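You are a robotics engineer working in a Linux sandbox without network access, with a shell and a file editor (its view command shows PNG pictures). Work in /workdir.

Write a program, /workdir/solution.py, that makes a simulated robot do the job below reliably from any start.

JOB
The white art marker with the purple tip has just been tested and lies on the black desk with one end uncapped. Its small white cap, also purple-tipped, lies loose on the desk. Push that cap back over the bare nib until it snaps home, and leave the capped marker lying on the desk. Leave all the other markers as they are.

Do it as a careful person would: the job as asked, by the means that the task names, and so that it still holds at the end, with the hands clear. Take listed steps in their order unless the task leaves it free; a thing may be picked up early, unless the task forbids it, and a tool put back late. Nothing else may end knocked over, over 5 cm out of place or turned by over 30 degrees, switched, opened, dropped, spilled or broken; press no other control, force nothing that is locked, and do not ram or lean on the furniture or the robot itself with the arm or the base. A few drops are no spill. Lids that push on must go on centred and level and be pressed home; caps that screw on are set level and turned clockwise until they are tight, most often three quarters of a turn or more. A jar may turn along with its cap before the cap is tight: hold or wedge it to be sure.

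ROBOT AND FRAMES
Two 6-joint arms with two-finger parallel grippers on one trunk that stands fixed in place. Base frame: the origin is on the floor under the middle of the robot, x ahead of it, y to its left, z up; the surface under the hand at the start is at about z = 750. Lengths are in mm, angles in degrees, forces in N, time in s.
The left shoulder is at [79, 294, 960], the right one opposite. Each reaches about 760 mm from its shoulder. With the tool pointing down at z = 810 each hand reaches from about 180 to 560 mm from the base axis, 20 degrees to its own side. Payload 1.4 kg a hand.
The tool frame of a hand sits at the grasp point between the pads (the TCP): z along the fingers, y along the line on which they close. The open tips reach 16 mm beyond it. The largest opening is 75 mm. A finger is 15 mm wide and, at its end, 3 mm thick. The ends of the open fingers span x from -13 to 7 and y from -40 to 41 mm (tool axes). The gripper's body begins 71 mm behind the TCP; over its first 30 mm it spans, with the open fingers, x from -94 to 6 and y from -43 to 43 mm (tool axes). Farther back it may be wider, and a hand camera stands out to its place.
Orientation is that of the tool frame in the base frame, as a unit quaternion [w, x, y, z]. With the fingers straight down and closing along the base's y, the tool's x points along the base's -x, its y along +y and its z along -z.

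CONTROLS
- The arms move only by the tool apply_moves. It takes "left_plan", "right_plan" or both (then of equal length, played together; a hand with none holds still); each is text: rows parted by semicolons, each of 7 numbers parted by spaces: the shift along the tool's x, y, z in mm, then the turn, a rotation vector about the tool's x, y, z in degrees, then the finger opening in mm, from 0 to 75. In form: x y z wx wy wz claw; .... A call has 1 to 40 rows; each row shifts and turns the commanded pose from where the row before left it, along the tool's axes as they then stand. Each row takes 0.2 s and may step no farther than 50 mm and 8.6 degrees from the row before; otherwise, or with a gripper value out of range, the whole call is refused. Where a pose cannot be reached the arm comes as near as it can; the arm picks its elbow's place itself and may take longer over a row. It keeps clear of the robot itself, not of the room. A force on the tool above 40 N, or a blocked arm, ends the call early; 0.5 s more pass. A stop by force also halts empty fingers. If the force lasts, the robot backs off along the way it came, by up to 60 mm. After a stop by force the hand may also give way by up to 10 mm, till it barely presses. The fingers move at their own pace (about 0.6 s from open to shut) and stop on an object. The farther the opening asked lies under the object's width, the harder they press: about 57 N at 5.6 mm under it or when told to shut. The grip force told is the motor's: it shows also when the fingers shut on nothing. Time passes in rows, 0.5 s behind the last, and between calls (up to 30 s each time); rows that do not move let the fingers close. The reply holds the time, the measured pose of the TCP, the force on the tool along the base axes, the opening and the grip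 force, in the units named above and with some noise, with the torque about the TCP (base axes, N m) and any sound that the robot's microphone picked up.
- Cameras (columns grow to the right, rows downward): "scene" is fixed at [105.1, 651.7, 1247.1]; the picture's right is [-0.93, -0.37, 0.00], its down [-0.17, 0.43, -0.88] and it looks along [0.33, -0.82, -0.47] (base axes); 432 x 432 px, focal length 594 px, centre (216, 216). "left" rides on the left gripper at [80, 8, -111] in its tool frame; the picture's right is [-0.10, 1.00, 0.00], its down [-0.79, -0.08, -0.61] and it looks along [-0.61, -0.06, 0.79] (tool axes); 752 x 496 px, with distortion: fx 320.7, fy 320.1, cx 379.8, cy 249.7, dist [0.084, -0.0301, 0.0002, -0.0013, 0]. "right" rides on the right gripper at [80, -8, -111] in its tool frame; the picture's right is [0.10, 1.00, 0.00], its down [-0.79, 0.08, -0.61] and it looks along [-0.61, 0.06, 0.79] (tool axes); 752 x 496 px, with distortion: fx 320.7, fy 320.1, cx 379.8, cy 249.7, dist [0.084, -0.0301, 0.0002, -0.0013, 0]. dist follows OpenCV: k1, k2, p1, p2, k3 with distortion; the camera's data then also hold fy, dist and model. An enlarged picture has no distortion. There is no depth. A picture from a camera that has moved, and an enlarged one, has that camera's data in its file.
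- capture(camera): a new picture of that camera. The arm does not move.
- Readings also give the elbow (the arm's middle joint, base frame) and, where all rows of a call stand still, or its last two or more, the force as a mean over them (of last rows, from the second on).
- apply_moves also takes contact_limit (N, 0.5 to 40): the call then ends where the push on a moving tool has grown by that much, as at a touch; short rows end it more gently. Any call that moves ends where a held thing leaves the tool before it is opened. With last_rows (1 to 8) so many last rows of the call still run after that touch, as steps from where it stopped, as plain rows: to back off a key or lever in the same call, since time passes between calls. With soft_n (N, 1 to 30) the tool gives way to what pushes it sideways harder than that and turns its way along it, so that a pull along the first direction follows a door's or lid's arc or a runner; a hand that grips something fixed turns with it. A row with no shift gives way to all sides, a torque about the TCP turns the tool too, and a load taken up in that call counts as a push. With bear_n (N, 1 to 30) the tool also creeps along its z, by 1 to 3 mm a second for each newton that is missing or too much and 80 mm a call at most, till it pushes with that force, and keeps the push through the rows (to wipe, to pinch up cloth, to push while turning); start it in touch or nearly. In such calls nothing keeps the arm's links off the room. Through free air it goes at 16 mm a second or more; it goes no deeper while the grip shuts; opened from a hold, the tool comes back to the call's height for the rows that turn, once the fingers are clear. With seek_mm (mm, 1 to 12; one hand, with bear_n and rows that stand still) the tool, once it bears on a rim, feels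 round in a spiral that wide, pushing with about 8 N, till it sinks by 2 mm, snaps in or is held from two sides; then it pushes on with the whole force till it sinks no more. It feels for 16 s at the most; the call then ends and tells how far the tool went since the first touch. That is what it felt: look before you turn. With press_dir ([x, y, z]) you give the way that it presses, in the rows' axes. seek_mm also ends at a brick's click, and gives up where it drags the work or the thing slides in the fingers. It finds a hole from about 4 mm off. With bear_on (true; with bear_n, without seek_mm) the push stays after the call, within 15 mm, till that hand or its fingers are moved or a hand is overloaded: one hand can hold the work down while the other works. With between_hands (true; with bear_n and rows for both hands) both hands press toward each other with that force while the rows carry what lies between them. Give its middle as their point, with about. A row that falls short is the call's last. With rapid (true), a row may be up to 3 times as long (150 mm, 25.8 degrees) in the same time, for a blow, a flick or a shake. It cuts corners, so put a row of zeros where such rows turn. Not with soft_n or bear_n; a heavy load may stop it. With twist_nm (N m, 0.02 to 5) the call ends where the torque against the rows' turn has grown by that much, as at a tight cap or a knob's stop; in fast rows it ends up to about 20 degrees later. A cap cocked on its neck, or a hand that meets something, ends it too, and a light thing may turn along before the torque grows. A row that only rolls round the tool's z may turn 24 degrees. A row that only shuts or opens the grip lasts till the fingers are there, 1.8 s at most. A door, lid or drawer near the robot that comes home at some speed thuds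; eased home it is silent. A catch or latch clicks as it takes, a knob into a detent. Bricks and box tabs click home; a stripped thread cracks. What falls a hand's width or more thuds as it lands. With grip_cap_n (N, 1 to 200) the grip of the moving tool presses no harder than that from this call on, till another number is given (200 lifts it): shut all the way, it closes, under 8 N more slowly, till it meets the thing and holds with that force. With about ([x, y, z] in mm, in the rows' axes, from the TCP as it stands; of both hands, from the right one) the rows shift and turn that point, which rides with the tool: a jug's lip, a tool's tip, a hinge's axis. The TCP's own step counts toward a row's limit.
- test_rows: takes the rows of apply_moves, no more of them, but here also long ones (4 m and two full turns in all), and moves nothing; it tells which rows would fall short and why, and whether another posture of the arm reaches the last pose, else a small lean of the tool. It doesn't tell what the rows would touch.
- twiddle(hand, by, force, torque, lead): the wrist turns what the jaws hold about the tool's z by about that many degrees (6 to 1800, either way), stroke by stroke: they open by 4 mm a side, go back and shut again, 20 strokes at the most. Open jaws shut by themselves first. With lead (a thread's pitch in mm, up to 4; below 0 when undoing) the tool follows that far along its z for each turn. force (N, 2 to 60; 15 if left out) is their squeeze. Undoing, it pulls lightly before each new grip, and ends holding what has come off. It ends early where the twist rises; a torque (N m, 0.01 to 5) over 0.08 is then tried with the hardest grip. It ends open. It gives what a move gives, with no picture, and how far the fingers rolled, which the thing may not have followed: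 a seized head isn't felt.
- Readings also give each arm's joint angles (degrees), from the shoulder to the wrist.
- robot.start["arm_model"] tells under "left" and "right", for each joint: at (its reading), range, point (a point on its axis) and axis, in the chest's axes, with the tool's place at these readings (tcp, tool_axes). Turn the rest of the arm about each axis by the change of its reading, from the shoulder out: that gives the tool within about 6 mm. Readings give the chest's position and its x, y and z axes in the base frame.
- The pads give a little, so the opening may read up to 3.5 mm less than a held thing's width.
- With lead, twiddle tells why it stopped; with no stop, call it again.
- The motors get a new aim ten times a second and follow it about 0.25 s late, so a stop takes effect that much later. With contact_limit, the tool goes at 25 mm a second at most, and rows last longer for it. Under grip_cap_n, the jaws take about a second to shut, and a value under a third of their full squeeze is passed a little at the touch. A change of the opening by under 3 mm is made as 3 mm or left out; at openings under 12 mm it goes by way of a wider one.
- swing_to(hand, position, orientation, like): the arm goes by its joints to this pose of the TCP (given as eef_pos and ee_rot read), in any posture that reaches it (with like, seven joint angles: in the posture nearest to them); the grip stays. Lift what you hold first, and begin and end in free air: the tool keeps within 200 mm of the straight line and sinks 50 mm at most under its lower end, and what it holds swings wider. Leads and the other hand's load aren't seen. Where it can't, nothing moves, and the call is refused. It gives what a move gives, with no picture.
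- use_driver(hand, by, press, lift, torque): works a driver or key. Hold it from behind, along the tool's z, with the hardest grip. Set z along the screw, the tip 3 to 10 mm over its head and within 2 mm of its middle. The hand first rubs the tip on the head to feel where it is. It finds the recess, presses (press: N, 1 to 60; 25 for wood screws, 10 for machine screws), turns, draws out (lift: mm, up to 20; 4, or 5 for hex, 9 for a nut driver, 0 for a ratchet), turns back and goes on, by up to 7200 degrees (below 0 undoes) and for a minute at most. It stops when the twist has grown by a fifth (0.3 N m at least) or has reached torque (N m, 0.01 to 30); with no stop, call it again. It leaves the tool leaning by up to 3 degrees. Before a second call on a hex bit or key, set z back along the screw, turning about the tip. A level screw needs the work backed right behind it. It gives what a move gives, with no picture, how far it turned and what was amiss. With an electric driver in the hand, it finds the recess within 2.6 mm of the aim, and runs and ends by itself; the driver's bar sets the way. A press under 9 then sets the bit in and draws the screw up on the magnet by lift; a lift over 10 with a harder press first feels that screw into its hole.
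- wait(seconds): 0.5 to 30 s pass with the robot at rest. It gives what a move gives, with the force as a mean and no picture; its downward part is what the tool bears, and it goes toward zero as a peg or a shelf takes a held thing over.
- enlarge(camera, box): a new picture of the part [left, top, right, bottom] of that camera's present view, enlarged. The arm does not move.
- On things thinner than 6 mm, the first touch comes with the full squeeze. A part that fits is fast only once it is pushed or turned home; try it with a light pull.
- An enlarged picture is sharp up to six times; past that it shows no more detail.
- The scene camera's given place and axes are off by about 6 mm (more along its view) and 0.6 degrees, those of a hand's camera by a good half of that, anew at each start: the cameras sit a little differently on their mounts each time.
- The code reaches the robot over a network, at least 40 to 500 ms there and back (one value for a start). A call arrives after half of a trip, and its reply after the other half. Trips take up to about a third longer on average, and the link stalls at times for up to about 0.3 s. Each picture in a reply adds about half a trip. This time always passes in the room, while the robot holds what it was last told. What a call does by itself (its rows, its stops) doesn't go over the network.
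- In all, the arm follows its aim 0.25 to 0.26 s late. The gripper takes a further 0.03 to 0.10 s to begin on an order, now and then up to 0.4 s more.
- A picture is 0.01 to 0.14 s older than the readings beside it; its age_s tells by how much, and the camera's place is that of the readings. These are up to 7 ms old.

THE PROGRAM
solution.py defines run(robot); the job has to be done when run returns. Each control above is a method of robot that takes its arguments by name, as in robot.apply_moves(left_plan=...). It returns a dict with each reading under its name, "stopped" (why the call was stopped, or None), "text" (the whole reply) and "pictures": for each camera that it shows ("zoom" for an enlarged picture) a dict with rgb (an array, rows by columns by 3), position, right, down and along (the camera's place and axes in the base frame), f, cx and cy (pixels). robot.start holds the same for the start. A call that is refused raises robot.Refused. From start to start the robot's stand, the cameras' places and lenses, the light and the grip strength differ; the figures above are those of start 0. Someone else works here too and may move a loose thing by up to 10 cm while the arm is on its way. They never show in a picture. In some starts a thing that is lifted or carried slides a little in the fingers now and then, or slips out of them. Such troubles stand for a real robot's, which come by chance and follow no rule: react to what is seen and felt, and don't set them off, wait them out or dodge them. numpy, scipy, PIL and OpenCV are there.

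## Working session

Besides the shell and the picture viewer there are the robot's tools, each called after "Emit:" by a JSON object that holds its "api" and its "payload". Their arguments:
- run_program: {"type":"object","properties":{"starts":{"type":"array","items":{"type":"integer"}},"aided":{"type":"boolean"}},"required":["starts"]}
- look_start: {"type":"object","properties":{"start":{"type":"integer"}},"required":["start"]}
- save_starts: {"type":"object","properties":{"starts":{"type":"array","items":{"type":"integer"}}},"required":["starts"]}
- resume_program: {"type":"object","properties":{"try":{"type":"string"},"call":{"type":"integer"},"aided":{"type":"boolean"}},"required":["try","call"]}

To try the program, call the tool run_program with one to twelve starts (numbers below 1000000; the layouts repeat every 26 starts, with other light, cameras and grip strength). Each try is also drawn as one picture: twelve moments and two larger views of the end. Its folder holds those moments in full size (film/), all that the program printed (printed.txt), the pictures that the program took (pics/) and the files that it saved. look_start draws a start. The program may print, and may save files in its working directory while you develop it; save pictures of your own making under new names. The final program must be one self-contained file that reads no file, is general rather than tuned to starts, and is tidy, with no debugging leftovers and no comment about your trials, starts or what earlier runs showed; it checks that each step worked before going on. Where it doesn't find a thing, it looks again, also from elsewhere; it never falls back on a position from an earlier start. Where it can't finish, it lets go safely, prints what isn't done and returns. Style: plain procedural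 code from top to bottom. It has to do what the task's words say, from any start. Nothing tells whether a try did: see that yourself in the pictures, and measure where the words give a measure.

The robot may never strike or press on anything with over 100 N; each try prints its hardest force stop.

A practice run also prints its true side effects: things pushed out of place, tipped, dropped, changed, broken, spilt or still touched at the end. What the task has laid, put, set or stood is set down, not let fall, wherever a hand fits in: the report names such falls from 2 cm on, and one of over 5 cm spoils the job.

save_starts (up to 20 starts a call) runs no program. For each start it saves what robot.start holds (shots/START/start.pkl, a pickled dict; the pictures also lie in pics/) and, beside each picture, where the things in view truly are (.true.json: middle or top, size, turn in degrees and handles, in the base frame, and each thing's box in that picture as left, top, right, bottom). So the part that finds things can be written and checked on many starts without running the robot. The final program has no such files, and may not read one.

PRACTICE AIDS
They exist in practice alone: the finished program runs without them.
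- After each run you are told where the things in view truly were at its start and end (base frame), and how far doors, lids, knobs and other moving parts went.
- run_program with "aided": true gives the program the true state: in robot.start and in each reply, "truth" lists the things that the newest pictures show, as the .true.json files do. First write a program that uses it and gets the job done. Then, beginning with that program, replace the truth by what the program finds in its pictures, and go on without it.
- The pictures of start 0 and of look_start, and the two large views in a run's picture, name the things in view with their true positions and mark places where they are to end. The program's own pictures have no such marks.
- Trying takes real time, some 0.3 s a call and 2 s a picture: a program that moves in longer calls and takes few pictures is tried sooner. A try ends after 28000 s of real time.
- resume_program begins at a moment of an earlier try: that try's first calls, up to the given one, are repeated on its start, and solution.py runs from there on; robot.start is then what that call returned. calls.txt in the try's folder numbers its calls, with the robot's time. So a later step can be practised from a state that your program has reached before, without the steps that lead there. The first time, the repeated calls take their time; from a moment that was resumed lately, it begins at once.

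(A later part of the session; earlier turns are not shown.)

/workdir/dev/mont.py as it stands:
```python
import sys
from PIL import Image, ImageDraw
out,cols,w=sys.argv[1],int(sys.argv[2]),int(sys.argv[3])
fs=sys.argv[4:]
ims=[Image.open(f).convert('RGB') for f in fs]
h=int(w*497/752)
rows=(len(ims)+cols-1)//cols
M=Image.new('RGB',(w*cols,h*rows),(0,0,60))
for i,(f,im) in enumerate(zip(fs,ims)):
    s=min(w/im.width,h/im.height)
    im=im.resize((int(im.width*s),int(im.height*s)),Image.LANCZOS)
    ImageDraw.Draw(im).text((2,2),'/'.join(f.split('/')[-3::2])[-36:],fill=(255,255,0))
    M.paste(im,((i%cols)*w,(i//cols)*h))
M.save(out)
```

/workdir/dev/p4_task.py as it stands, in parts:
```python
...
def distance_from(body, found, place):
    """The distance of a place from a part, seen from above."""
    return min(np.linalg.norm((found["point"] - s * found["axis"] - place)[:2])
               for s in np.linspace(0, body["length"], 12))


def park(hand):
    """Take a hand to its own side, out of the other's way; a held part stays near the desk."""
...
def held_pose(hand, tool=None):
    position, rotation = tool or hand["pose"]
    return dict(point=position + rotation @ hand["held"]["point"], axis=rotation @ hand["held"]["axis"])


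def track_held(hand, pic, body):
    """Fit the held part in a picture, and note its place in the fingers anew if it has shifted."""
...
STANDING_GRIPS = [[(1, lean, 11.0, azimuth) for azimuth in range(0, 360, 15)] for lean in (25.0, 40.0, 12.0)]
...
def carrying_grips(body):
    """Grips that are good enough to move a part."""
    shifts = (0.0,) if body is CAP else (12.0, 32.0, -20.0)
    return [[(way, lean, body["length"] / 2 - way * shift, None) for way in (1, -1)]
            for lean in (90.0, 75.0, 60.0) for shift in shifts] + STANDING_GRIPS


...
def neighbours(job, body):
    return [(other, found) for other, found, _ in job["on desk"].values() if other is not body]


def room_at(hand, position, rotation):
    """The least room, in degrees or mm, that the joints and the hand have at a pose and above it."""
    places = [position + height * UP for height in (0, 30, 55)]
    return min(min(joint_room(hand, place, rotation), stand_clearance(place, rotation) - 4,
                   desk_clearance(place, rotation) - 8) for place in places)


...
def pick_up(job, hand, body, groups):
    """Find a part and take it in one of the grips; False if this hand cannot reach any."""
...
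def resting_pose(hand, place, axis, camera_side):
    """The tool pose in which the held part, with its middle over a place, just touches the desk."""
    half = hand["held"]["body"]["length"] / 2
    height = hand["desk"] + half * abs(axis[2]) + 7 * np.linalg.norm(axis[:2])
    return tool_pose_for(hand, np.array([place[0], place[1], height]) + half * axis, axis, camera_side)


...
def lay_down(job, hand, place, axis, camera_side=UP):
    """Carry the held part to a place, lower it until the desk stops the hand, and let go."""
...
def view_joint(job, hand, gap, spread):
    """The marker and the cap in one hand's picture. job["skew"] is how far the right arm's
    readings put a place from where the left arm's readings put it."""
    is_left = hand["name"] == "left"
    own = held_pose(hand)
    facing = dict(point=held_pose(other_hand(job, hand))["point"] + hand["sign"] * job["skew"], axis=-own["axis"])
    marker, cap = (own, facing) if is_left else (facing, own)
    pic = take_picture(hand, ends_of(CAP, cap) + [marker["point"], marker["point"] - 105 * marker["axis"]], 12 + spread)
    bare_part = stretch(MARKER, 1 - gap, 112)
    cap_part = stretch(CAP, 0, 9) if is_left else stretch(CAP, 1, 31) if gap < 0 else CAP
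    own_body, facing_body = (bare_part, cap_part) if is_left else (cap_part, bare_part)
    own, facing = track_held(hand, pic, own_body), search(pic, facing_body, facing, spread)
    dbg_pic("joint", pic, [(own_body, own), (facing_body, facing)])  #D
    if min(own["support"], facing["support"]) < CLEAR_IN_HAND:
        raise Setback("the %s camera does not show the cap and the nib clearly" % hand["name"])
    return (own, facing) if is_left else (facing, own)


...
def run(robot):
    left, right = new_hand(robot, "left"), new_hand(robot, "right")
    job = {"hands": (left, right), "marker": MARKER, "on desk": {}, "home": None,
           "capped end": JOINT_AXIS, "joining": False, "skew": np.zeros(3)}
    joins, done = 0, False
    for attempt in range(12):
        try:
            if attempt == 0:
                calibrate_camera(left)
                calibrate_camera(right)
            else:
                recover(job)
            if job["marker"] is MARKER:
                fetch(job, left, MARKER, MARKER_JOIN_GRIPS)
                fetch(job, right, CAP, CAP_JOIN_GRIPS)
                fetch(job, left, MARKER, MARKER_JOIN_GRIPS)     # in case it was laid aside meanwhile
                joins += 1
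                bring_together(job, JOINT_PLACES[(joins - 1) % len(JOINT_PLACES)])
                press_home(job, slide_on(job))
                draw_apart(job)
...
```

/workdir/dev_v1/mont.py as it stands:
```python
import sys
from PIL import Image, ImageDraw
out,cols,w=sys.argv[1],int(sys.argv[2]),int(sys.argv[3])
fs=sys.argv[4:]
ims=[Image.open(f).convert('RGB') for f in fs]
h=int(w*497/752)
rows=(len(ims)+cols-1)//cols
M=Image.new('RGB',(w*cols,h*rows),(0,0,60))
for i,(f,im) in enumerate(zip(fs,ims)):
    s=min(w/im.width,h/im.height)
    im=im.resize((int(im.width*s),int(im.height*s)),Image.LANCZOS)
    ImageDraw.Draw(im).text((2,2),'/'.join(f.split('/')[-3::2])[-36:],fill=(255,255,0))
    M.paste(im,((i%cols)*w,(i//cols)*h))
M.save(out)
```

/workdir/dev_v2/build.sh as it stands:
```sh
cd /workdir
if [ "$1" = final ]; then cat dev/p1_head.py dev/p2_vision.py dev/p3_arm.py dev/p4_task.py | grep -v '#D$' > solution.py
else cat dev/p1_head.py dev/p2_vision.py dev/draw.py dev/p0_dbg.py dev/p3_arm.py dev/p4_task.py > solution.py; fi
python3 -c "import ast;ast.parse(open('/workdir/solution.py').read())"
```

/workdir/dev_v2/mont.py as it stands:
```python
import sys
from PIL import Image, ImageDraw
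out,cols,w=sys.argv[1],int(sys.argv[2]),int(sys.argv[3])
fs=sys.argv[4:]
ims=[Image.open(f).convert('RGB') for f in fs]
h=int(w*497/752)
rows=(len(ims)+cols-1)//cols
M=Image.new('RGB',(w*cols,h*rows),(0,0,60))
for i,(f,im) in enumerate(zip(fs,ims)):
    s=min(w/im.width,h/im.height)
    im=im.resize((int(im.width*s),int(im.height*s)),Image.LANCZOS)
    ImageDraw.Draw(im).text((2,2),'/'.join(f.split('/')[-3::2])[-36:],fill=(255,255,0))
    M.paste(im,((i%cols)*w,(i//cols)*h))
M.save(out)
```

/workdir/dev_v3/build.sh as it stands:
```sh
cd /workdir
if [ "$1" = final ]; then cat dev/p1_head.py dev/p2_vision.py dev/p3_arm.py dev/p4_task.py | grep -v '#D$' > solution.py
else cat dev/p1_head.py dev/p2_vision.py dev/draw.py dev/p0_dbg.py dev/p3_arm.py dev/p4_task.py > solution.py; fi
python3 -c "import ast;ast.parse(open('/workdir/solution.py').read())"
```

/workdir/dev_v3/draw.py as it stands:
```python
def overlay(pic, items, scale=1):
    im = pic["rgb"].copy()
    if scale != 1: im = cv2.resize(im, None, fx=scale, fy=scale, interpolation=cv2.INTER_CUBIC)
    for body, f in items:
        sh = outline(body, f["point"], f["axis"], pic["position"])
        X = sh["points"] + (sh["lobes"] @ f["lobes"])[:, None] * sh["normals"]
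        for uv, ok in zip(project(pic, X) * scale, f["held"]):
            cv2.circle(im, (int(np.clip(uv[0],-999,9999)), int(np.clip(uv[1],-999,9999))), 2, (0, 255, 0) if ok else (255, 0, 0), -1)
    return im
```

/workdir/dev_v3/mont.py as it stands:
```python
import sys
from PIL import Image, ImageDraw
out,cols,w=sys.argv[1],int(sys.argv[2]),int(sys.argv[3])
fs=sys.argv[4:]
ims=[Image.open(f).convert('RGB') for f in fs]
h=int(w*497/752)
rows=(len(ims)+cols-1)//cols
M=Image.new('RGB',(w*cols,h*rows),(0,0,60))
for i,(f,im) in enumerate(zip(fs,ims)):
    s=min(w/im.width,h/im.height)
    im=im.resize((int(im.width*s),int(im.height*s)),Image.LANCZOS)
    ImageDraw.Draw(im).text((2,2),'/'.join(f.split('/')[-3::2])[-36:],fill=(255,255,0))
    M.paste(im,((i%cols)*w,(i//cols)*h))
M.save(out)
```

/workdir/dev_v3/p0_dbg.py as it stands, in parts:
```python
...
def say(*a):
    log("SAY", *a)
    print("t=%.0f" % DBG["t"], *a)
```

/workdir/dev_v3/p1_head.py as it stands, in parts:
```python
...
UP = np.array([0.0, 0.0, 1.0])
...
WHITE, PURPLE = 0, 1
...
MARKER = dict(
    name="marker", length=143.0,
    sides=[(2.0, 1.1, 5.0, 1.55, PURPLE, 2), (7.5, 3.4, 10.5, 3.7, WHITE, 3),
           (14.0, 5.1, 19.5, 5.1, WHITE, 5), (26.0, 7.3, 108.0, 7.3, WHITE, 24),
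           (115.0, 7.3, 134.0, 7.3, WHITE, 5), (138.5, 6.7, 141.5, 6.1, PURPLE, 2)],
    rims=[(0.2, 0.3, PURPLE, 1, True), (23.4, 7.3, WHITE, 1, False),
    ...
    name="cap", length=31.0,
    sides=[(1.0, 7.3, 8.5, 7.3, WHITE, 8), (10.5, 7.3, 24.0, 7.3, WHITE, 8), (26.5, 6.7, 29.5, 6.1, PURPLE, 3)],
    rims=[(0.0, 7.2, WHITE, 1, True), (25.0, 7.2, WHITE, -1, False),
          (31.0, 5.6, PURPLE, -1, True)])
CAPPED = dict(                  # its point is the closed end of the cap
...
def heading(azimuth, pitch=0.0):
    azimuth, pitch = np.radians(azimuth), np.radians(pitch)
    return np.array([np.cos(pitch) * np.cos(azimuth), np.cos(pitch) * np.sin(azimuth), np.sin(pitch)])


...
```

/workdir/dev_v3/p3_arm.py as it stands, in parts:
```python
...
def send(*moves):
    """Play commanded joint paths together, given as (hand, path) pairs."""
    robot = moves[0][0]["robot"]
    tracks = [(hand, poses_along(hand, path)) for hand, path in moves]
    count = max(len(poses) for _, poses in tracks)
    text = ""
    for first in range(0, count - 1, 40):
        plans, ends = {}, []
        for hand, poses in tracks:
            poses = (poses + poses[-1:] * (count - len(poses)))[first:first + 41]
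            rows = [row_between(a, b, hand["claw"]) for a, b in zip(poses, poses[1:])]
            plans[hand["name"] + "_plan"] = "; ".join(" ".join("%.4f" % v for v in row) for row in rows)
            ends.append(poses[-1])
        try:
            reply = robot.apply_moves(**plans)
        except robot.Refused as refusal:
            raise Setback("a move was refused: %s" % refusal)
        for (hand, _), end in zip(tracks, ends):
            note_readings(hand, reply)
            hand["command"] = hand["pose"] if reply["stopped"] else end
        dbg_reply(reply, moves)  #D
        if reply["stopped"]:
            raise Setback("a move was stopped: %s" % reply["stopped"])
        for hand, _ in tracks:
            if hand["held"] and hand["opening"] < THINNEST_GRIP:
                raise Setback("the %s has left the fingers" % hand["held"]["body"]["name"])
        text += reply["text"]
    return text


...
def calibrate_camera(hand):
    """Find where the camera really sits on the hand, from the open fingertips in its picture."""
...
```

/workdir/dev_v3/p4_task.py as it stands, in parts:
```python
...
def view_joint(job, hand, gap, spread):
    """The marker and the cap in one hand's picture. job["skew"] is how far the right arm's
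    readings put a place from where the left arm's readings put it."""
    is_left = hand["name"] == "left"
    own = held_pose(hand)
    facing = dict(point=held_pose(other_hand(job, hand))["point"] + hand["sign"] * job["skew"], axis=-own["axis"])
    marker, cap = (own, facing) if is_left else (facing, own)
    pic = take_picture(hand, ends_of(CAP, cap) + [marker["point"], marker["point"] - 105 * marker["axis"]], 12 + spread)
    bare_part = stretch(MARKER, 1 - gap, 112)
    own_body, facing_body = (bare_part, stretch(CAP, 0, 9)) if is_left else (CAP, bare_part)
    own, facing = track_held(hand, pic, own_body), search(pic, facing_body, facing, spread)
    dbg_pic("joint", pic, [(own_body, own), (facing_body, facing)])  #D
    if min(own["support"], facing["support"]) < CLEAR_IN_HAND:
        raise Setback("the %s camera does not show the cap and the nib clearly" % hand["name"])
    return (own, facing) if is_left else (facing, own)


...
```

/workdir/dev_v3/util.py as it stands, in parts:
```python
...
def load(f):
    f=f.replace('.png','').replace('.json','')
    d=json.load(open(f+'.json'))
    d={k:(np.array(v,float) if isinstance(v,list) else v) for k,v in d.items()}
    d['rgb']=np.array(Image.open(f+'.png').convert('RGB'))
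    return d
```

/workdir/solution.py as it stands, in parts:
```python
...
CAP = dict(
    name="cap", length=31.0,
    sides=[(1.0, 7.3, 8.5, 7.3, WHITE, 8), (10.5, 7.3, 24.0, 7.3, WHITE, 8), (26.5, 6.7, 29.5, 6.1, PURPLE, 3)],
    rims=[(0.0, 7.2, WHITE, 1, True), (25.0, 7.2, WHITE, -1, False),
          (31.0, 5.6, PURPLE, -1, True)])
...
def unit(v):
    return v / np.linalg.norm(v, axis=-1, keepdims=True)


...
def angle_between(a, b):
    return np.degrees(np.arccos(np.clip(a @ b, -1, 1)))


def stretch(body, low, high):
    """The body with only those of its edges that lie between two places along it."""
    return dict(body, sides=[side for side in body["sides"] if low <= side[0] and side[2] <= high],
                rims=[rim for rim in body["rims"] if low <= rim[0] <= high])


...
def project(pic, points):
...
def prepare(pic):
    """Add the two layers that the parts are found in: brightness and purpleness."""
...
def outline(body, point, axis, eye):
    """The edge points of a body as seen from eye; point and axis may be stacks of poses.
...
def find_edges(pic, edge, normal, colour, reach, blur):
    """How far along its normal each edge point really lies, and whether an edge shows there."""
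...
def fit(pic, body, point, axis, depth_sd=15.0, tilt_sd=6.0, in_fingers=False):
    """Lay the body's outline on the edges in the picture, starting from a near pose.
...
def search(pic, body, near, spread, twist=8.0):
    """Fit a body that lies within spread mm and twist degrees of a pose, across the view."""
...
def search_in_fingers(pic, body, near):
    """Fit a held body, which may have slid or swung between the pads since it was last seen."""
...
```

View /tmp/m.png

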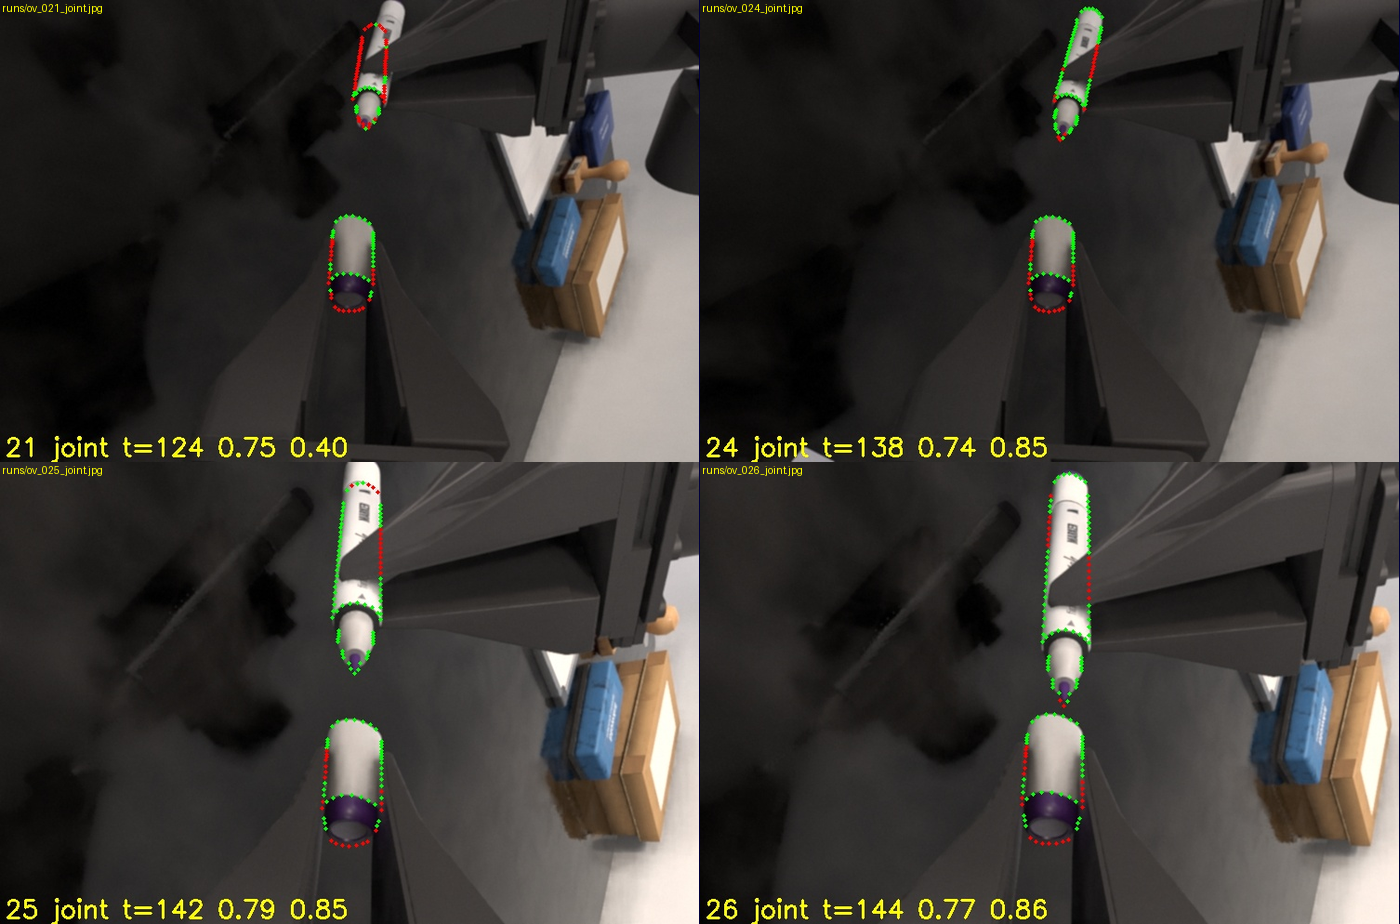

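```bash
cd /workdir; python3 dev/mont.py /tmp/m.png 3 600 runs/011_start15/ov_033*.jpg runs/011_start19/ov_031*.jpg runs/011_start23/ov_033*.jpg runs/011_start15/ov_035*.jpg runs/011_start19/ov_033*.jpg runs/011_start23/ov_035*.jpg; grep -v "^      J\|truth" runs/011_start19/log.txt | grep -A22 "shift 6.7" | cut -c1-220
```

```text
   held right [11.36  0.04 23.71] [ 0.41 -0.    0.91] lean 24.0 shift 6.7
   pic 33 joint [('cap', '0.92', [377.8, 157.9, 846.9], [-0.23, 0.93, -0.29]), ('marker', '0.84', [378.0, 149.9, 848.7], [0.12, -0.93, 0.35])]
   pic 34 joint [('marker', '0.75', [390.3, 140.6, 831.5], [0.15, -0.9, 0.41]), ('cap', '1.00', [390.3, 144.7, 832.2], [-0.15, 0.9, -0.41])]
JOINT gap -5.20 lat [0.23 0.47 1.18] tilt [ 0.03 -0.09 -0.25] skew [-12.63  12.33  14.61]
t=133.8 right rows 2 at [382.7 138.  849.2] cmd-off [ 0.5   3.6  -1.42] op 13.7/51 F [-2.3, -3.5, 1.9]
   pic 35 joint [('cap', '0.89', [376.3, 162.1, 843.6], [-0.23, 0.93, -0.29]), ('marker', '0.85', [381.2, 155.2, 844.2], [0.26, -0.93, 0.27])]
   pic 36 joint [('marker', '0.75', [390.4, 140.6, 831.6], [0.15, -0.9, 0.41]), ('cap', '0.85', [390.9, 147.5, 828.5], [-0.15, 0.9, -0.41])]
JOINT gap -9.21 lat [ 1.34  0.11 -0.87] tilt [-0.01 -0.04 -0.11] skew [-13.35  13.36  13.64]
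t=135.6 right rows 1 at [380.5 139.7 849.2] cmd-off [-0.32  2.33  7.08] op 13.7/51 F [4.8, 2.5, -3.1]
   pic 37 joint [('cap', '0.95', [373.9, 164.1, 844.0], [-0.23, 0.93, -0.28]), ('marker', '0.88', [381.3, 156.0, 845.5], [0.26, -0.93, 0.27])]
   pic 38 joint [('marker', '0.74', [390.4, 140.6, 831.6], [0.15, -0.9, 0.41]), ('cap', '0.96', [388.7, 148.9, 827.6], [-0.15, 0.9, -0.41])]
JOINT gap -11.33 lat [-0.64 -0.57 -1.31] tilt [-0.2  -0.15 -0.32] skew [-12.91  13.82  14.74]
t=137.6 right rows 2 at [379.3 145.6 847. ] cmd-off [-0.35  3.32 -1.5 ] op 13.7/51 F [-2.7, -3.9, 2.1]
t=138.6 right rows 1 at [379.4 146.5 848. ] cmd-off [-1.12  3.82  0.98] op 13.7/51 F [-3.8, -4.0, 1.3]
   pic 39 joint [('cap', '0.87', [373.0, 170.8, 842.5], [-0.23, 0.93, -0.29]), ('marker', '0.79', [381.2, 156.2, 844.1], [0.27, -0.93, 0.26])]
   pic 40 joint [('marker', '0.64', [390.8, 140.7, 832.0], [0.15, -0.9, 0.41]), ('cap', '0.85', [388.3, 155.5, 826.5], [-0.15, 0.9, -0.41])]
JOINT gap -17.64 lat [-0.14  0.08  0.42] tilt [-0.1  -0.01  0.05] skew [-12.83  14.09  13.31]
t=141.3 left rows 5 at [386.1 182.8 824.4] cmd-off [  4.41 -10.89   8.49] op 13.4/51 F [-4.4, 2.1, -0.1]
t=141.3 right rows 5 at [377.3 149.7 848.6] cmd-off [-10.6    7.32  -0.17] op 13.7/51 F [0.1, -4.3, 1.6]
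PRESS 4.0 travel 7.1
t=143.0 left rows 5 at [386.  181.8 825.4] cmd-off [  8.5  -23.17  18.86] op 13.4/51 F [-2.0, 5.7, -1.8]
t=143.0 right rows 5 at [376.2 151.  848.7] cmd-off [-21.21  12.41  -0.8 ] op 13.7/51 F [1.9, -6.7, 3.7]
PRESS 8.0 travel 9.7
```

View /tmp/m.png

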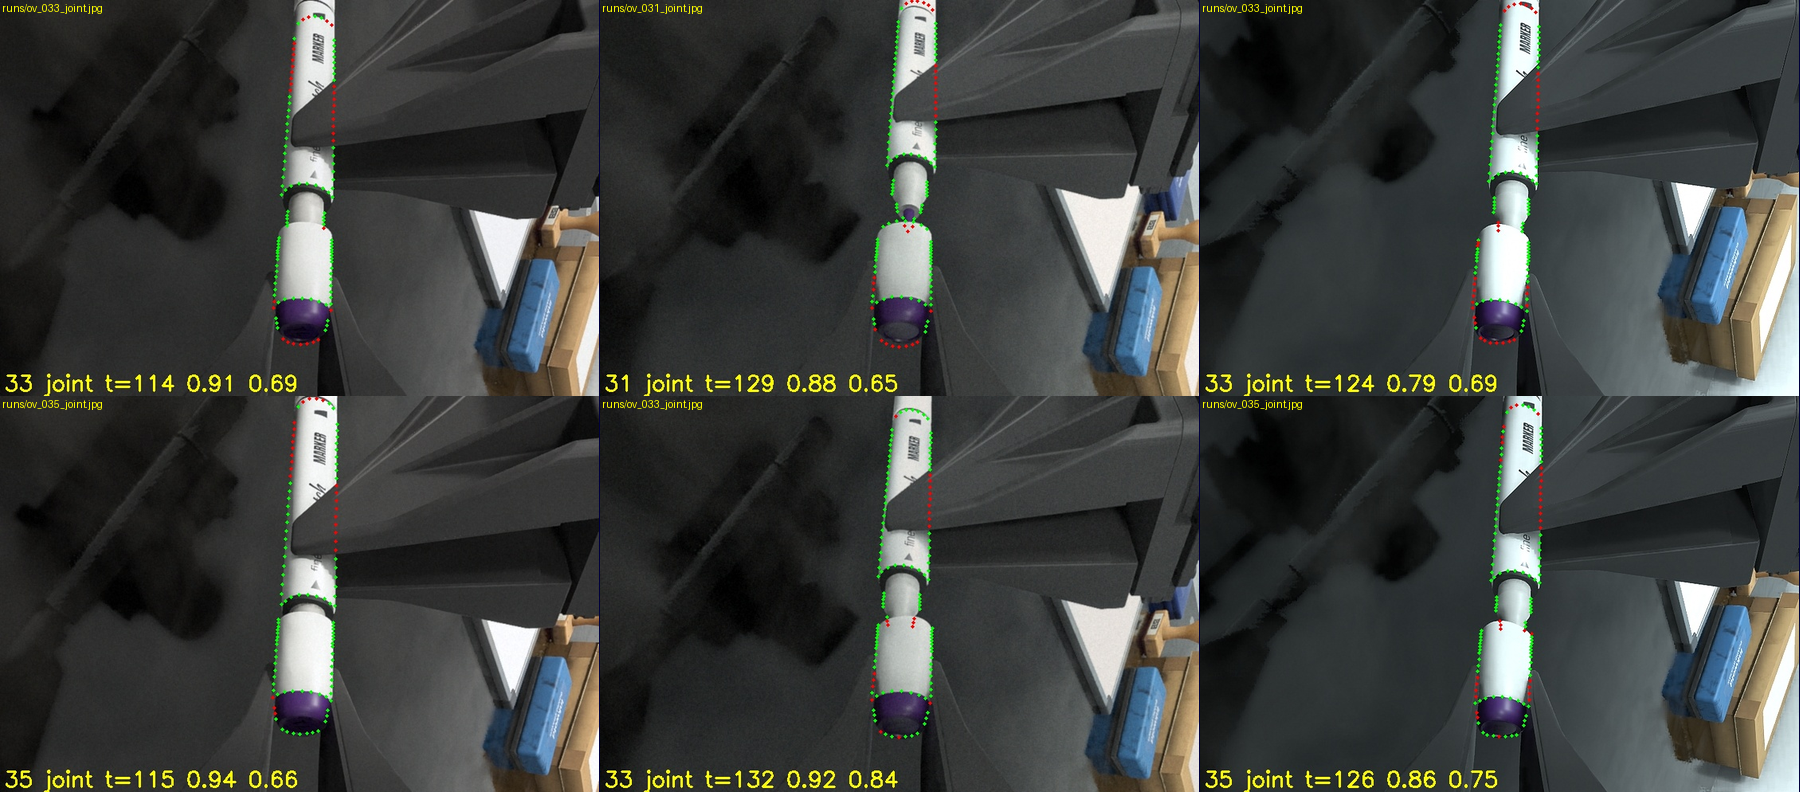

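```bash
cd /workdir; for d in runs/011_*; do echo $d; grep -v "^      J" $d/log.txt | grep -B4 "JOINT gap [2-5]\.[0-9]* " | grep "truth" | tail -1 | cut -c1-250; done; cat dev/t_hand.py | head -50
```

```text
runs/011_start12
   truth [('purple', [381.0, 203.0, 804.0], -177.0, 68), ('fine e', [397.0, 123.0, 835.0], -175.0, 69)]
runs/011_start13
   truth [('purple', [384.0, 203.0, 803.0], -178.0, 66), ('fine e', [401.0, 127.0, 838.0], -170.0, 67)]
runs/011_start15
   truth [('purple', [381.0, 205.0, 799.0], -176.0, 68), ('fine e', [397.0, 126.0, 830.0], -170.0, 68)]
runs/011_start16
   truth [('purple', [387.0, 170.0, 796.0], 177.0, 68), ('fine e', [392.0, 91.0, 830.0], 165.0, 68)]
runs/011_start18
   truth [('purple', [383.0, 200.0, 807.0], 179.0, 67), ('fine e', [394.0, 121.0, 841.0], 174.0, 67)]
runs/011_start19
   truth [('purple', [383.0, 203.0, 806.0], -175.0, 69), ('fine e', [398.0, 123.0, 836.0], -165.0, 69)]
runs/011_start20
   truth [('purple', [380.0, 202.0, 795.0], -180.0, 68), ('fine e', [390.0, 121.0, 826.0], 175.0, 69)]
runs/011_start21
   truth [('purple', [381.0, 200.0, 806.0], -179.0, 66), ('fine e', [393.0, 122.0, 840.0], -167.0, 67)]
runs/011_start22
   truth [('purple', [381.0, 202.0, 806.0], -178.0, 66), ('fine e', [395.0, 124.0, 841.0], 175.0, 66)]
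runs/011_start23
   truth [('purple', [377.0, 206.0, 789.0], -179.0, 67), ('fine e', [391.0, 128.0, 822.0], 176.0, 67)]
import sys, pickle, glob, os
sys.path.insert(0,'/workdir'); os.chdir('/tmp')
from solution import *
def tool_frame(pic,f):
    p,r=pic['tool']; return r.T@(f['point']-p), r.T@f['axis']
def d(pic,f):
    a,b=tool_frame(pic,f); return '%s lean %5.1f y%5.1f s %.2f'%(a,np.degrees(np.arctan2(b[0],b[2])),np.degrees(b[1]),f['support'])
for run in sys.argv[1:]:
    ref=None; n=0
    for fn in sorted(glob.glob('/workdir/runs/%s/pk_*.pkl'%run)):
        pic,items=pickle.load(open(fn,'rb'))
        if not items or items[0][0]['name']!='cap': continue
        if 'close' in fn:
            pic=prepare(pic); f=fit(pic,CAP,items[0][1]['point'],items[0][1]['axis'],tilt_sd=5)
            a,b=tool_frame(pic,f); ref=(a*[1,0,1],unit(b*[1,0,1])); last=d(pic,f); n=0; continue
        if not ('inhand' in fn or 'joint' in fn): continue
        n+=1
        if n==1: print(run,'ref',last)
        if n>9: continue
        pic=prepare(pic)
        p,r=pic['tool']
        near=dict(point=p+r@ref[0],axis=r@ref[1])
        f=fit(pic,CAP,near['point'],near['axis'],depth_sd=1.5,tilt_sd=2,in_fingers=True)
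        g=search_in_fingers(pic,CAP,near)
        print(fn[-14:-4],d(pic,f),f['lobes'],'| srch',d(pic,g) if g['support']>f['support'] else '-')
```

```bash
cd /workdir; cat > /tmp/t_late.py <<'E'
import sys, pickle, glob, os
sys.path.insert(0,'/workdir'); os.chdir('/tmp')
from solution import *
def tool_frame(pic,f):
    p,r=pic['tool']; return r.T@(f['point']-p), r.T@f['axis']
models={'0-31':CAP,'1-31':stretch(CAP,1,31),'1-30':stretch(CAP,1,30),'0-30':stretch(CAP,0,30)}
res={k:[] for k in models}
for run in sorted(glob.glob('/workdir/runs/01[01]_*')):
    ref=None
    for fn in sorted(glob.glob(run+'/pk_*joint.pkl')):
        pic,items=pickle.load(open(fn,'rb'))
        if items[0][0]['name']!='cap': continue
        f=items[0][1]
        low=min(s[0] for s in items[1][0]['sides'])
        if low<=2.0 and len(items[0][0]['rims'])==3:
            ref=tool_frame(pic,f); continue
        pic=prepare(pic); p,r=pic['tool']
        near=dict(point=p+r@ref[0],axis=r@ref[1])
        for k,b in models.items():
            g=search_in_fingers(pic,b,near)
            res[k].append((max(np.linalg.norm(g['point']-near['point']),angle_between(g['axis'],near['axis'])),g['support']))
for k,v in res.items():
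    v=np.array(v); print(k,len(v),'shift',np.sort(v[:,0])[::-1][:8],'support min',np.sort(v[:,1])[:4])
# first views of the marker
for run in sorted(glob.glob('/workdir/runs/01[01]_*')):
    for fn in sorted(glob.glob(run+'/pk_*joint.pkl'))[:1]:
        pic,items=pickle.load(open(fn,'rb'))
        pic=prepare(pic); own=items[0][1]; body,f=items[1]
        near=dict(point=own['point']+45*own['axis']-20*pic['tool'][1][:,0],axis=-own['axis'])
        out=[]
        for tw in (8,16):
            g=search(pic,body,near,40,tw); g2=fit(pic,body,g['point'],g['axis'],tilt_sd=5.0)
            out.append('%.2f %.2f'%(g['support'],g2['support']))
        print(fn[14:],'%.2f'%f['support'],'angle %.1f'%angle_between(g2['axis'],near['axis']),out)
E
time python3 /tmp/t_late.py
```

```text
0-31 59 shift [9.13 6.67 6.54 0.76 0.7  0.66 0.66 0.55] support min [0.6  0.61 0.61 0.62]
1-31 59 shift [11.7   9.26  8.83  8.6   8.25  8.15  6.35  5.92] support min [0.63 0.64 0.65 0.66]
1-30 59 shift [0.93 0.88 0.86 0.84 0.83 0.82 0.58 0.57] support min [0.63 0.65 0.66 0.68]
0-30 59 shift [0.76 0.73 0.71 0.7  0.67 0.62 0.53 0.5 ] support min [0.61 0.64 0.64 0.65]
010_start10/pk_023_joint.pkl 0.87 angle 6.0 ['0.84 0.84', '0.84 0.84']
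010_start11/pk_022_joint.pkl 0.85 angle 7.0 ['0.85 0.85', '0.85 0.85']
010_start2/pk_023_joint.pkl 0.70 angle 6.7 ['0.75 0.72', '0.75 0.72']
010_start6/pk_021_joint.pkl 0.82 angle 3.3 ['0.84 0.84', '0.84 0.82']
010_start8/pk_023_joint.pkl 0.85 angle 4.0 ['0.87 0.87', '0.87 0.87']
010_start9/pk_023_joint.pkl 0.88 angle 6.4 ['0.88 0.88', '0.77 0.78']
011_start12/pk_022_joint.pkl 0.81 angle 2.3 ['0.81 0.81', '0.81 0.81']
011_start13/pk_023_joint.pkl 0.89 angle 9.8 ['0.85 0.89', '0.85 0.89']
011_start15/pk_025_joint.pkl 0.84 angle 9.2 ['0.85 0.85', '0.85 0.85']
011_start16/pk_021_joint.pkl 0.40 angle 8.2 ['0.36 0.49', '0.73 0.73']
011_start18/pk_023_joint.pkl 0.78 angle 7.7 ['0.81 0.80', '0.81 0.80']
011_start19/pk_023_joint.pkl 0.83 angle 8.0 ['0.87 0.88', '0.87 0.88']
011_start20/pk_021_joint.pkl 0.85 angle 9.1 ['0.81 0.84', '0.81 0.84']
011_start21/pk_023_joint.pkl 0.84 angle 3.2 ['0.81 0.83', '0.85 0.83']
011_start22/pk_021_joint.pkl 0.81 angle 0.8 ['0.82 0.81', '0.82 0.81']
011_start23/pk_025_joint.pkl 0.86 angle 0.8 ['0.84 0.84', '0.84 0.84']
real	0m30.463s
user	0m30.267s
sys	0m0.276s
```

```bash
cd /workdir; cat > /tmp/t_end.py <<'E'
import sys, pickle, glob, os
sys.path.insert(0,'/workdir'); os.chdir('/tmp')
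from solution import *
part=stretch(CAP,0,30); only=dict(CAP,sides=CAP['sides'][-1:],rims=CAP['rims'][-1:])
ims=[]
for run in sorted(glob.glob('/workdir/runs/011_*')):
    fns=sorted(glob.glob(run+'/pk_*.pkl')); out=[]
    seen=set()
    for fn in fns:
        pic,items=pickle.load(open(fn,'rb'))
        if not items or items[0][0]['name']!='cap' or 'survey' in fn or 'check' in fn: continue
        tag=fn[-9:-4]
        if tag in seen: continue
        seen.add(tag)
        pic=prepare(pic); f=items[0][1]
        g=fit(pic,part,f['point'],f['axis'],depth_sd=1.5,tilt_sd=2,in_fingers=tag!='close')
        sh=outline(only,g['point'],g['axis'],pic['position'])
        off,ok=find_edges(pic,sh['points'],sh['normals'],sh['colour'],2.5,0.2)
        view=angle_between(unit(g['point']-31*g['axis']-pic['position']),g['axis'])
        out.append('%s view %.0f rim %.2f (%d) side %.2f'%(tag,view,np.median(off[sh['on_rim']]),ok[sh['on_rim']].sum(),np.median(off[~sh['on_rim']])))
        if tag in('close','nhand') and len(ims)<12:
            uv=project(pic,sh['points']); c=project(pic,g['point']-27*g['axis']); h=int(12*pic['f']/((g['point']-pic['position'])@pic['along']))
            im=cv2.resize(cv2.getRectSubPix(pic['rgb'],(2*h,2*h),tuple(c-0.5)),(300,300),interpolation=cv2.INTER_CUBIC)
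            im=np.clip(255*(im/255.)**0.6,0,255).astype(np.uint8)
            for p in uv: cv2.circle(im,tuple(((p-c)*300/(2*h)+150).astype(int).tolist()),2,(255,0,0),-1)
            ims.append(im)
    print(run[-7:],out)
cv2.imwrite('/tmp/m.png',np.vstack([np.hstack(ims[0:12:2]),np.hstack(ims[1:12:2])])[...,::-1])
E
python3 /tmp/t_end.py
```

```text
start12 ['close view 16 rim -0.06 (7) side -0.38', 'nhand view 58 rim -1.61 (7) side -0.64', 'joint view 58 rim -0.96 (0) side -0.95']
start13 ['close view 22 rim -0.32 (7) side 0.25', 'nhand view 62 rim -1.10 (7) side -0.12', 'joint view 62 rim -0.75 (0) side -0.53']
start15 ['close view 21 rim -0.28 (7) side 0.25', 'nhand view 59 rim -0.93 (7) side -0.00', 'joint view 60 rim -0.85 (0) side -0.19']
start16 ['close view 9 rim 0.37 (7) side -0.27', 'nhand view 56 rim -1.42 (7) side -0.62', 'joint view 57 rim -0.77 (0) side -0.15']
start18 ['close view 12 rim 0.08 (7) side 0.03', 'nhand view 63 rim 0.08 (1) side -0.99', 'joint view 63 rim -0.03 (1) side -0.31']
start19 ['close view 19 rim -0.34 (7) side 0.19', 'nhand view 57 rim -1.07 (7) side -0.17', 'joint view 57 rim -0.89 (0) side -0.35']
start20 ['close view 13 rim -0.08 (7) side 0.01', 'nhand view 62 rim -0.90 (5) side -0.60', 'joint view 62 rim -0.97 (0) side -0.31']
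start21 ['close view 20 rim -0.32 (7) side 0.22', 'nhand view 60 rim -0.39 (7) side -0.07', 'joint view 58 rim -0.92 (0) side -0.16']
start22 ['close view 12 rim -0.02 (7) side 0.00', 'nhand view 61 rim -0.66 (3) side -0.54', 'joint view 61 rim -0.78 (2) side -0.60']
start23 ['close view 13 rim 0.09 (7) side 0.02', 'nhand view 61 rim -0.89 (3) side -1.00', 'joint view 61 rim -0.59 (0) side -0.82']
```

View /tmp/m.png

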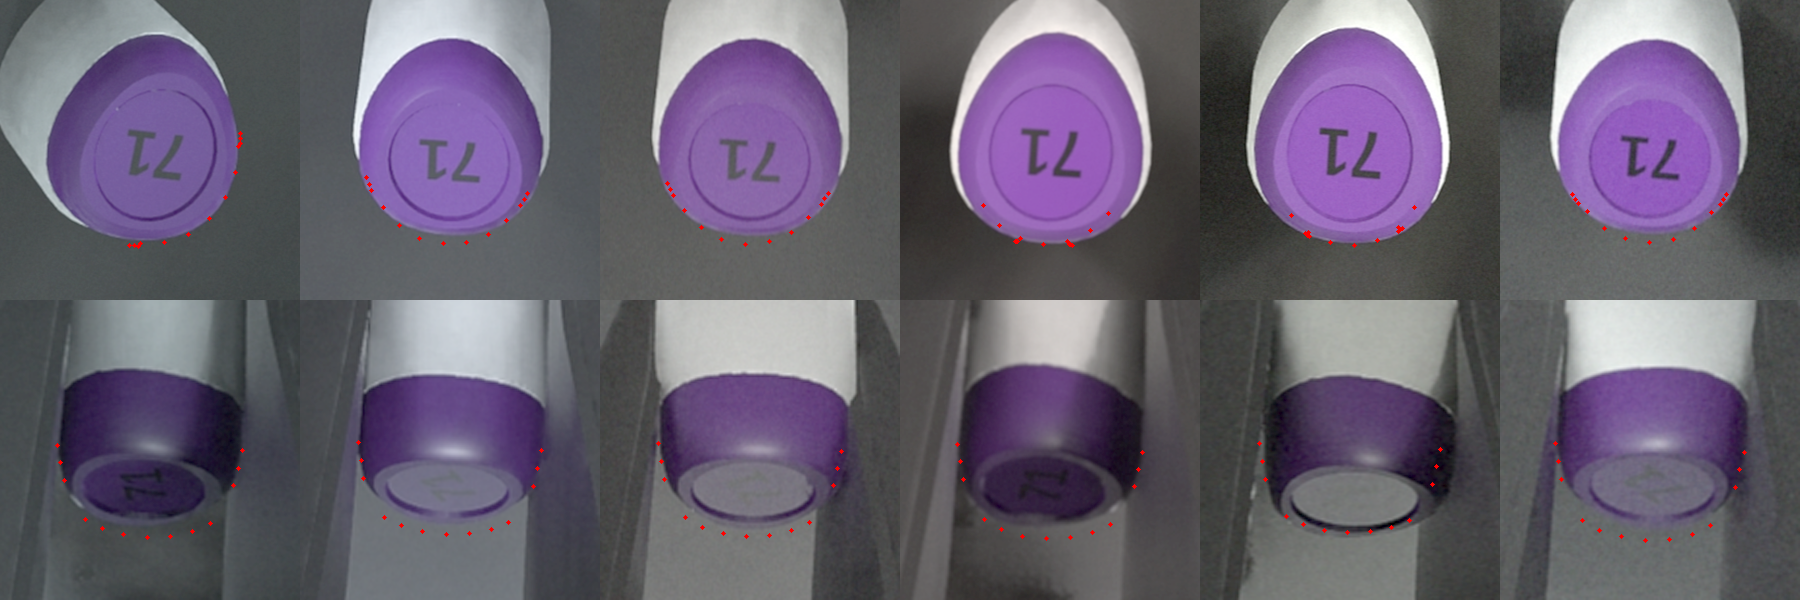

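```bash
cd /workdir; python3 - <<'E'
p='dev/p1_head.py'; s=open(p).read()
old='''(26.5, 6.7, 29.5, 6.1, PURPLE, 3)],
    rims=[(0.0, 7.2, WHITE, 1, True), (25.0, 7.2, WHITE, -1, False),
          (31.0, 5.6, PURPLE, -1, True)])'''
new='''(26.2, 6.7, 28.8, 6.1, PURPLE, 3)],
    rims=[(0.0, 7.2, WHITE, 1, True), (25.0, 7.2, WHITE, -1, False),
          (30.1, 5.6, PURPLE, -1, True)])'''
assert old in s; s=s.replace(old,new); open(p,'w').write(s)
p='dev/p4_task.py'; s=open(p).read()
old='''    cap_part = stretch(CAP, 0, 9) if is_left else stretch(CAP, 1, 31) if gap < 0 else CAP
    own_body, facing_body = (bare_part, cap_part) if is_left else (cap_part, bare_part)
    own, facing = track_held(hand, pic, own_body), search(pic, facing_body, facing, spread)
'''
new='''    own_body, facing_body = (bare_part, stretch(CAP, 0, 9)) if is_left else (stretch(CAP, 0, 29), bare_part)
    own, facing = track_held(hand, pic, own_body), search(pic, facing_body, facing, spread, 8 + spread / 4)
'''
assert old in s; s=s.replace(old,new); open(p,'w').write(s)
E
bash dev/build.sh; sed -i "s/'1-30':stretch(CAP,1,30),'0-30':stretch(CAP,0,30)/'0-29':stretch(CAP,0,29)/; s/for tw in (8,16)/for tw in (18,)/" /tmp/t_late.py; python3 /tmp/t_late.py; sed -i 's/stretch(CAP,0,30)/stretch(CAP,0,29)/' /tmp/t_end.py; python3 /tmp/t_end.py
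```

```text
0-31 59 shift [0.8  0.77 0.76 0.73 0.66 0.57 0.5  0.49] support min [0.61 0.62 0.62 0.64]
1-31 59 shift [0.93 0.88 0.87 0.86 0.86 0.85 0.68 0.62] support min [0.61 0.64 0.66 0.66]
0-29 59 shift [0.82 0.82 0.78 0.78 0.7  0.67 0.51 0.49] support min [0.61 0.63 0.64 0.66]
010_start10/pk_023_joint.pkl 0.87 angle 6.0 ['0.84 0.84']
010_start11/pk_022_joint.pkl 0.85 angle 7.0 ['0.85 0.85']
010_start2/pk_023_joint.pkl 0.70 angle 6.7 ['0.75 0.72']
010_start6/pk_021_joint.pkl 0.82 angle 3.3 ['0.84 0.82']
010_start8/pk_023_joint.pkl 0.85 angle 4.0 ['0.87 0.87']
010_start9/pk_023_joint.pkl 0.88 angle 6.4 ['0.77 0.78']
011_start12/pk_022_joint.pkl 0.81 angle 2.3 ['0.81 0.81']
011_start13/pk_023_joint.pkl 0.89 angle 9.8 ['0.85 0.89']
011_start15/pk_025_joint.pkl 0.84 angle 9.2 ['0.85 0.85']
011_start16/pk_021_joint.pkl 0.40 angle 8.2 ['0.73 0.73']
011_start18/pk_023_joint.pkl 0.78 angle 7.7 ['0.81 0.80']
011_start19/pk_023_joint.pkl 0.83 angle 8.0 ['0.87 0.88']
011_start20/pk_021_joint.pkl 0.85 angle 9.1 ['0.81 0.84']
011_start21/pk_023_joint.pkl 0.84 angle 3.2 ['0.85 0.83']
011_start22/pk_021_joint.pkl 0.81 angle 0.8 ['0.82 0.81']
011_start23/pk_025_joint.pkl 0.86 angle 0.8 ['0.84 0.84']
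start12 ['close view 16 rim 0.08 (7) side -0.24', 'nhand view 58 rim -0.91 (7) side -0.46', 'joint view 58 rim -0.25 (0) side -0.72']
start13 ['close view 22 rim -0.05 (7) side 0.30', 'nhand view 62 rim -0.36 (7) side -0.01', 'joint view 62 rim -0.22 (0) side -0.88']
start15 ['close view 21 rim 0.00 (7) side 0.30', 'nhand view 59 rim -0.18 (7) side 0.12', 'joint view 60 rim -0.09 (0) side -0.17']
start16 ['close view 9 rim 0.46 (7) side -0.24', 'nhand view 57 rim -0.74 (7) side -0.63', 'joint view 57 rim 0.01 (0) side -0.10']
start18 ['close view 12 rim 0.41 (7) side 0.01', 'nhand view 63 rim 0.75 (2) side -0.60', 'joint view 63 rim 0.80 (1) side -0.36']
start19 ['close view 19 rim -0.12 (7) side 0.20', 'nhand view 57 rim -0.46 (7) side -0.04', 'joint view 57 rim -0.36 (0) side -0.24']
start20 ['close view 13 rim 0.11 (7) side -0.08', 'nhand view 62 rim 0.04 (5) side -0.97', 'joint view 62 rim 0.05 (0) side -0.19']
start21 ['close view 20 rim -0.05 (7) side 0.25', 'nhand view 60 rim 0.17 (7) side 0.17', 'joint view 58 rim -0.83 (0) side -0.39']
start22 ['close view 12 rim 0.19 (7) side -0.20', 'nhand view 61 rim 0.14 (4) side -0.66', 'joint view 61 rim -0.05 (2) side -0.38']
start23 ['close view 13 rim 0.29 (7) side -0.15', 'nhand view 61 rim -0.17 (3) side -0.98', 'joint view 61 rim 0.18 (0) side -0.41']
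```

```bash
cd /workdir; python3 - <<'E'
p='dev/p4_task.py'; s=open(p).read()
s=s.replace("(stretch(CAP, 0, 29), bare_part)","(CAP, bare_part)")
old='''                calibrate_camera(right)
'''
new='''                calibrate_camera(right)
                scramble(job)  #D
'''
assert old in s; s=s.replace(old,new)
open(p,'w').write(s)
p='dev/p3_arm.py'; s=open(p).read()
old='''    robot = moves[0][0]["robot"]
'''
new='''    robot = moves[0][0]["robot"]
    sabotage(moves)  #D
'''
assert old in s; s=s.replace(old,new)
open(p,'w').write(s)
E
cat > dev/p0_sab.py <<'E'
SAB = dict(drop=None, count=0)
def sabotage(moves):
    hand = moves[0][0]
    if SAB["drop"] and hand["held"] and hand["held"]["body"]["name"] == SAB["drop"][0]:
        SAB["count"] += 1
        if SAB["count"] == SAB["drop"][1]:
            SAB["drop"] = None
            say("TEST DROP", hand["held"]["body"]["name"], hand["pose"][0])
            hand["robot"].apply_moves(**{hand["name"] + "_plan": "0 0 0 0 0 0 24; 0 0 0 0 0 0 24; 0 0 0 0 0 0 24; 0 0 0 0 0 0 24; 0 0 0 0 0 0 0"})
def scramble(job):
    if not SCENES:
        return
    left, right = job["hands"]
    rng = np.random.default_rng(int(abs(left["lens"]["position"].sum() * 1000 + left["lens"]["rgb"][::50, ::50].sum())))
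    scene = SCENES[rng.integers(len(SCENES))]
    say("TEST SCENE", scene)
    if scene[0] == "drop":
        SAB["drop"] = (scene[1], scene[2][rng.integers(len(scene[2]))])
        return
    if "marker" in scene:
        pick_up(job, left, MARKER, carrying_grips(MARKER))
        middle = job["home"]["point"] - 71 * job["home"]["axis"]
        for _ in range(500):
            place = middle + heading(rng.uniform(0, 360)) * rng.uniform(60, 100)
            axis = heading(rng.uniform(-TWIST, TWIST))
            f = dict(point=place + 71 * axis, axis=axis)
            if room_at(left, *resting_pose(left, place, axis, UP)) > 3 and all(distance_from(MARKER, f, n["point"]) > 28 for _, n in neighbours(job, MARKER)):
                break
        say("TEST marker to", place, axis)
        lay_down(job, left, place, axis)
    if "cap" in scene or "lying" in scene:
        pick_up(job, right, CAP, STANDING_GRIPS)
        here = held_pose(right)["point"]
        for _ in range(2000):
            place = here + heading(rng.uniform(0, 360)) * rng.uniform(50, 100)
            att = (-UP, heading(rng.uniform(0, 360))) if "cap" in scene else (heading(rng.uniform(0, 360)), UP)
            if room_at(right, *resting_pose(right, place, *att)) > 3 and all(distance_from(*n, place) > 35 for n in neighbours(job, CAP)):
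                break
        say("TEST cap to", place, att)
        lay_down(job, right, place, *att)
    for hand in job["hands"]:
        park(hand)
    job.update({"on desk": {}, "home": None})
E
cat > dev/build.sh <<'E'
cd /workdir
if [ "$1" = final ]; then cat dev/p1_head.py dev/p2_vision.py dev/p3_arm.py dev/p4_task.py | grep -v '#D$' > solution.py
else (cat dev/p1_head.py dev/p2_vision.py dev/draw.py dev/p0_dbg.py; echo "SCENES = ${1:-[]}; TWIST = ${2:-30}"; cat dev/p0_sab.py dev/p3_arm.py dev/p4_task.py) > solution.py; fi
python3 -c "import ast;ast.parse(open('/workdir/solution.py').read())"
E
bash dev/build.sh '[("drop","cap",(2,3,3,4,6))]'; grep -n "^SCENES" solution.py
```

```text
367:SCENES = [("drop","cap",(2,3,3,4,6))]; TWIST = 30
```

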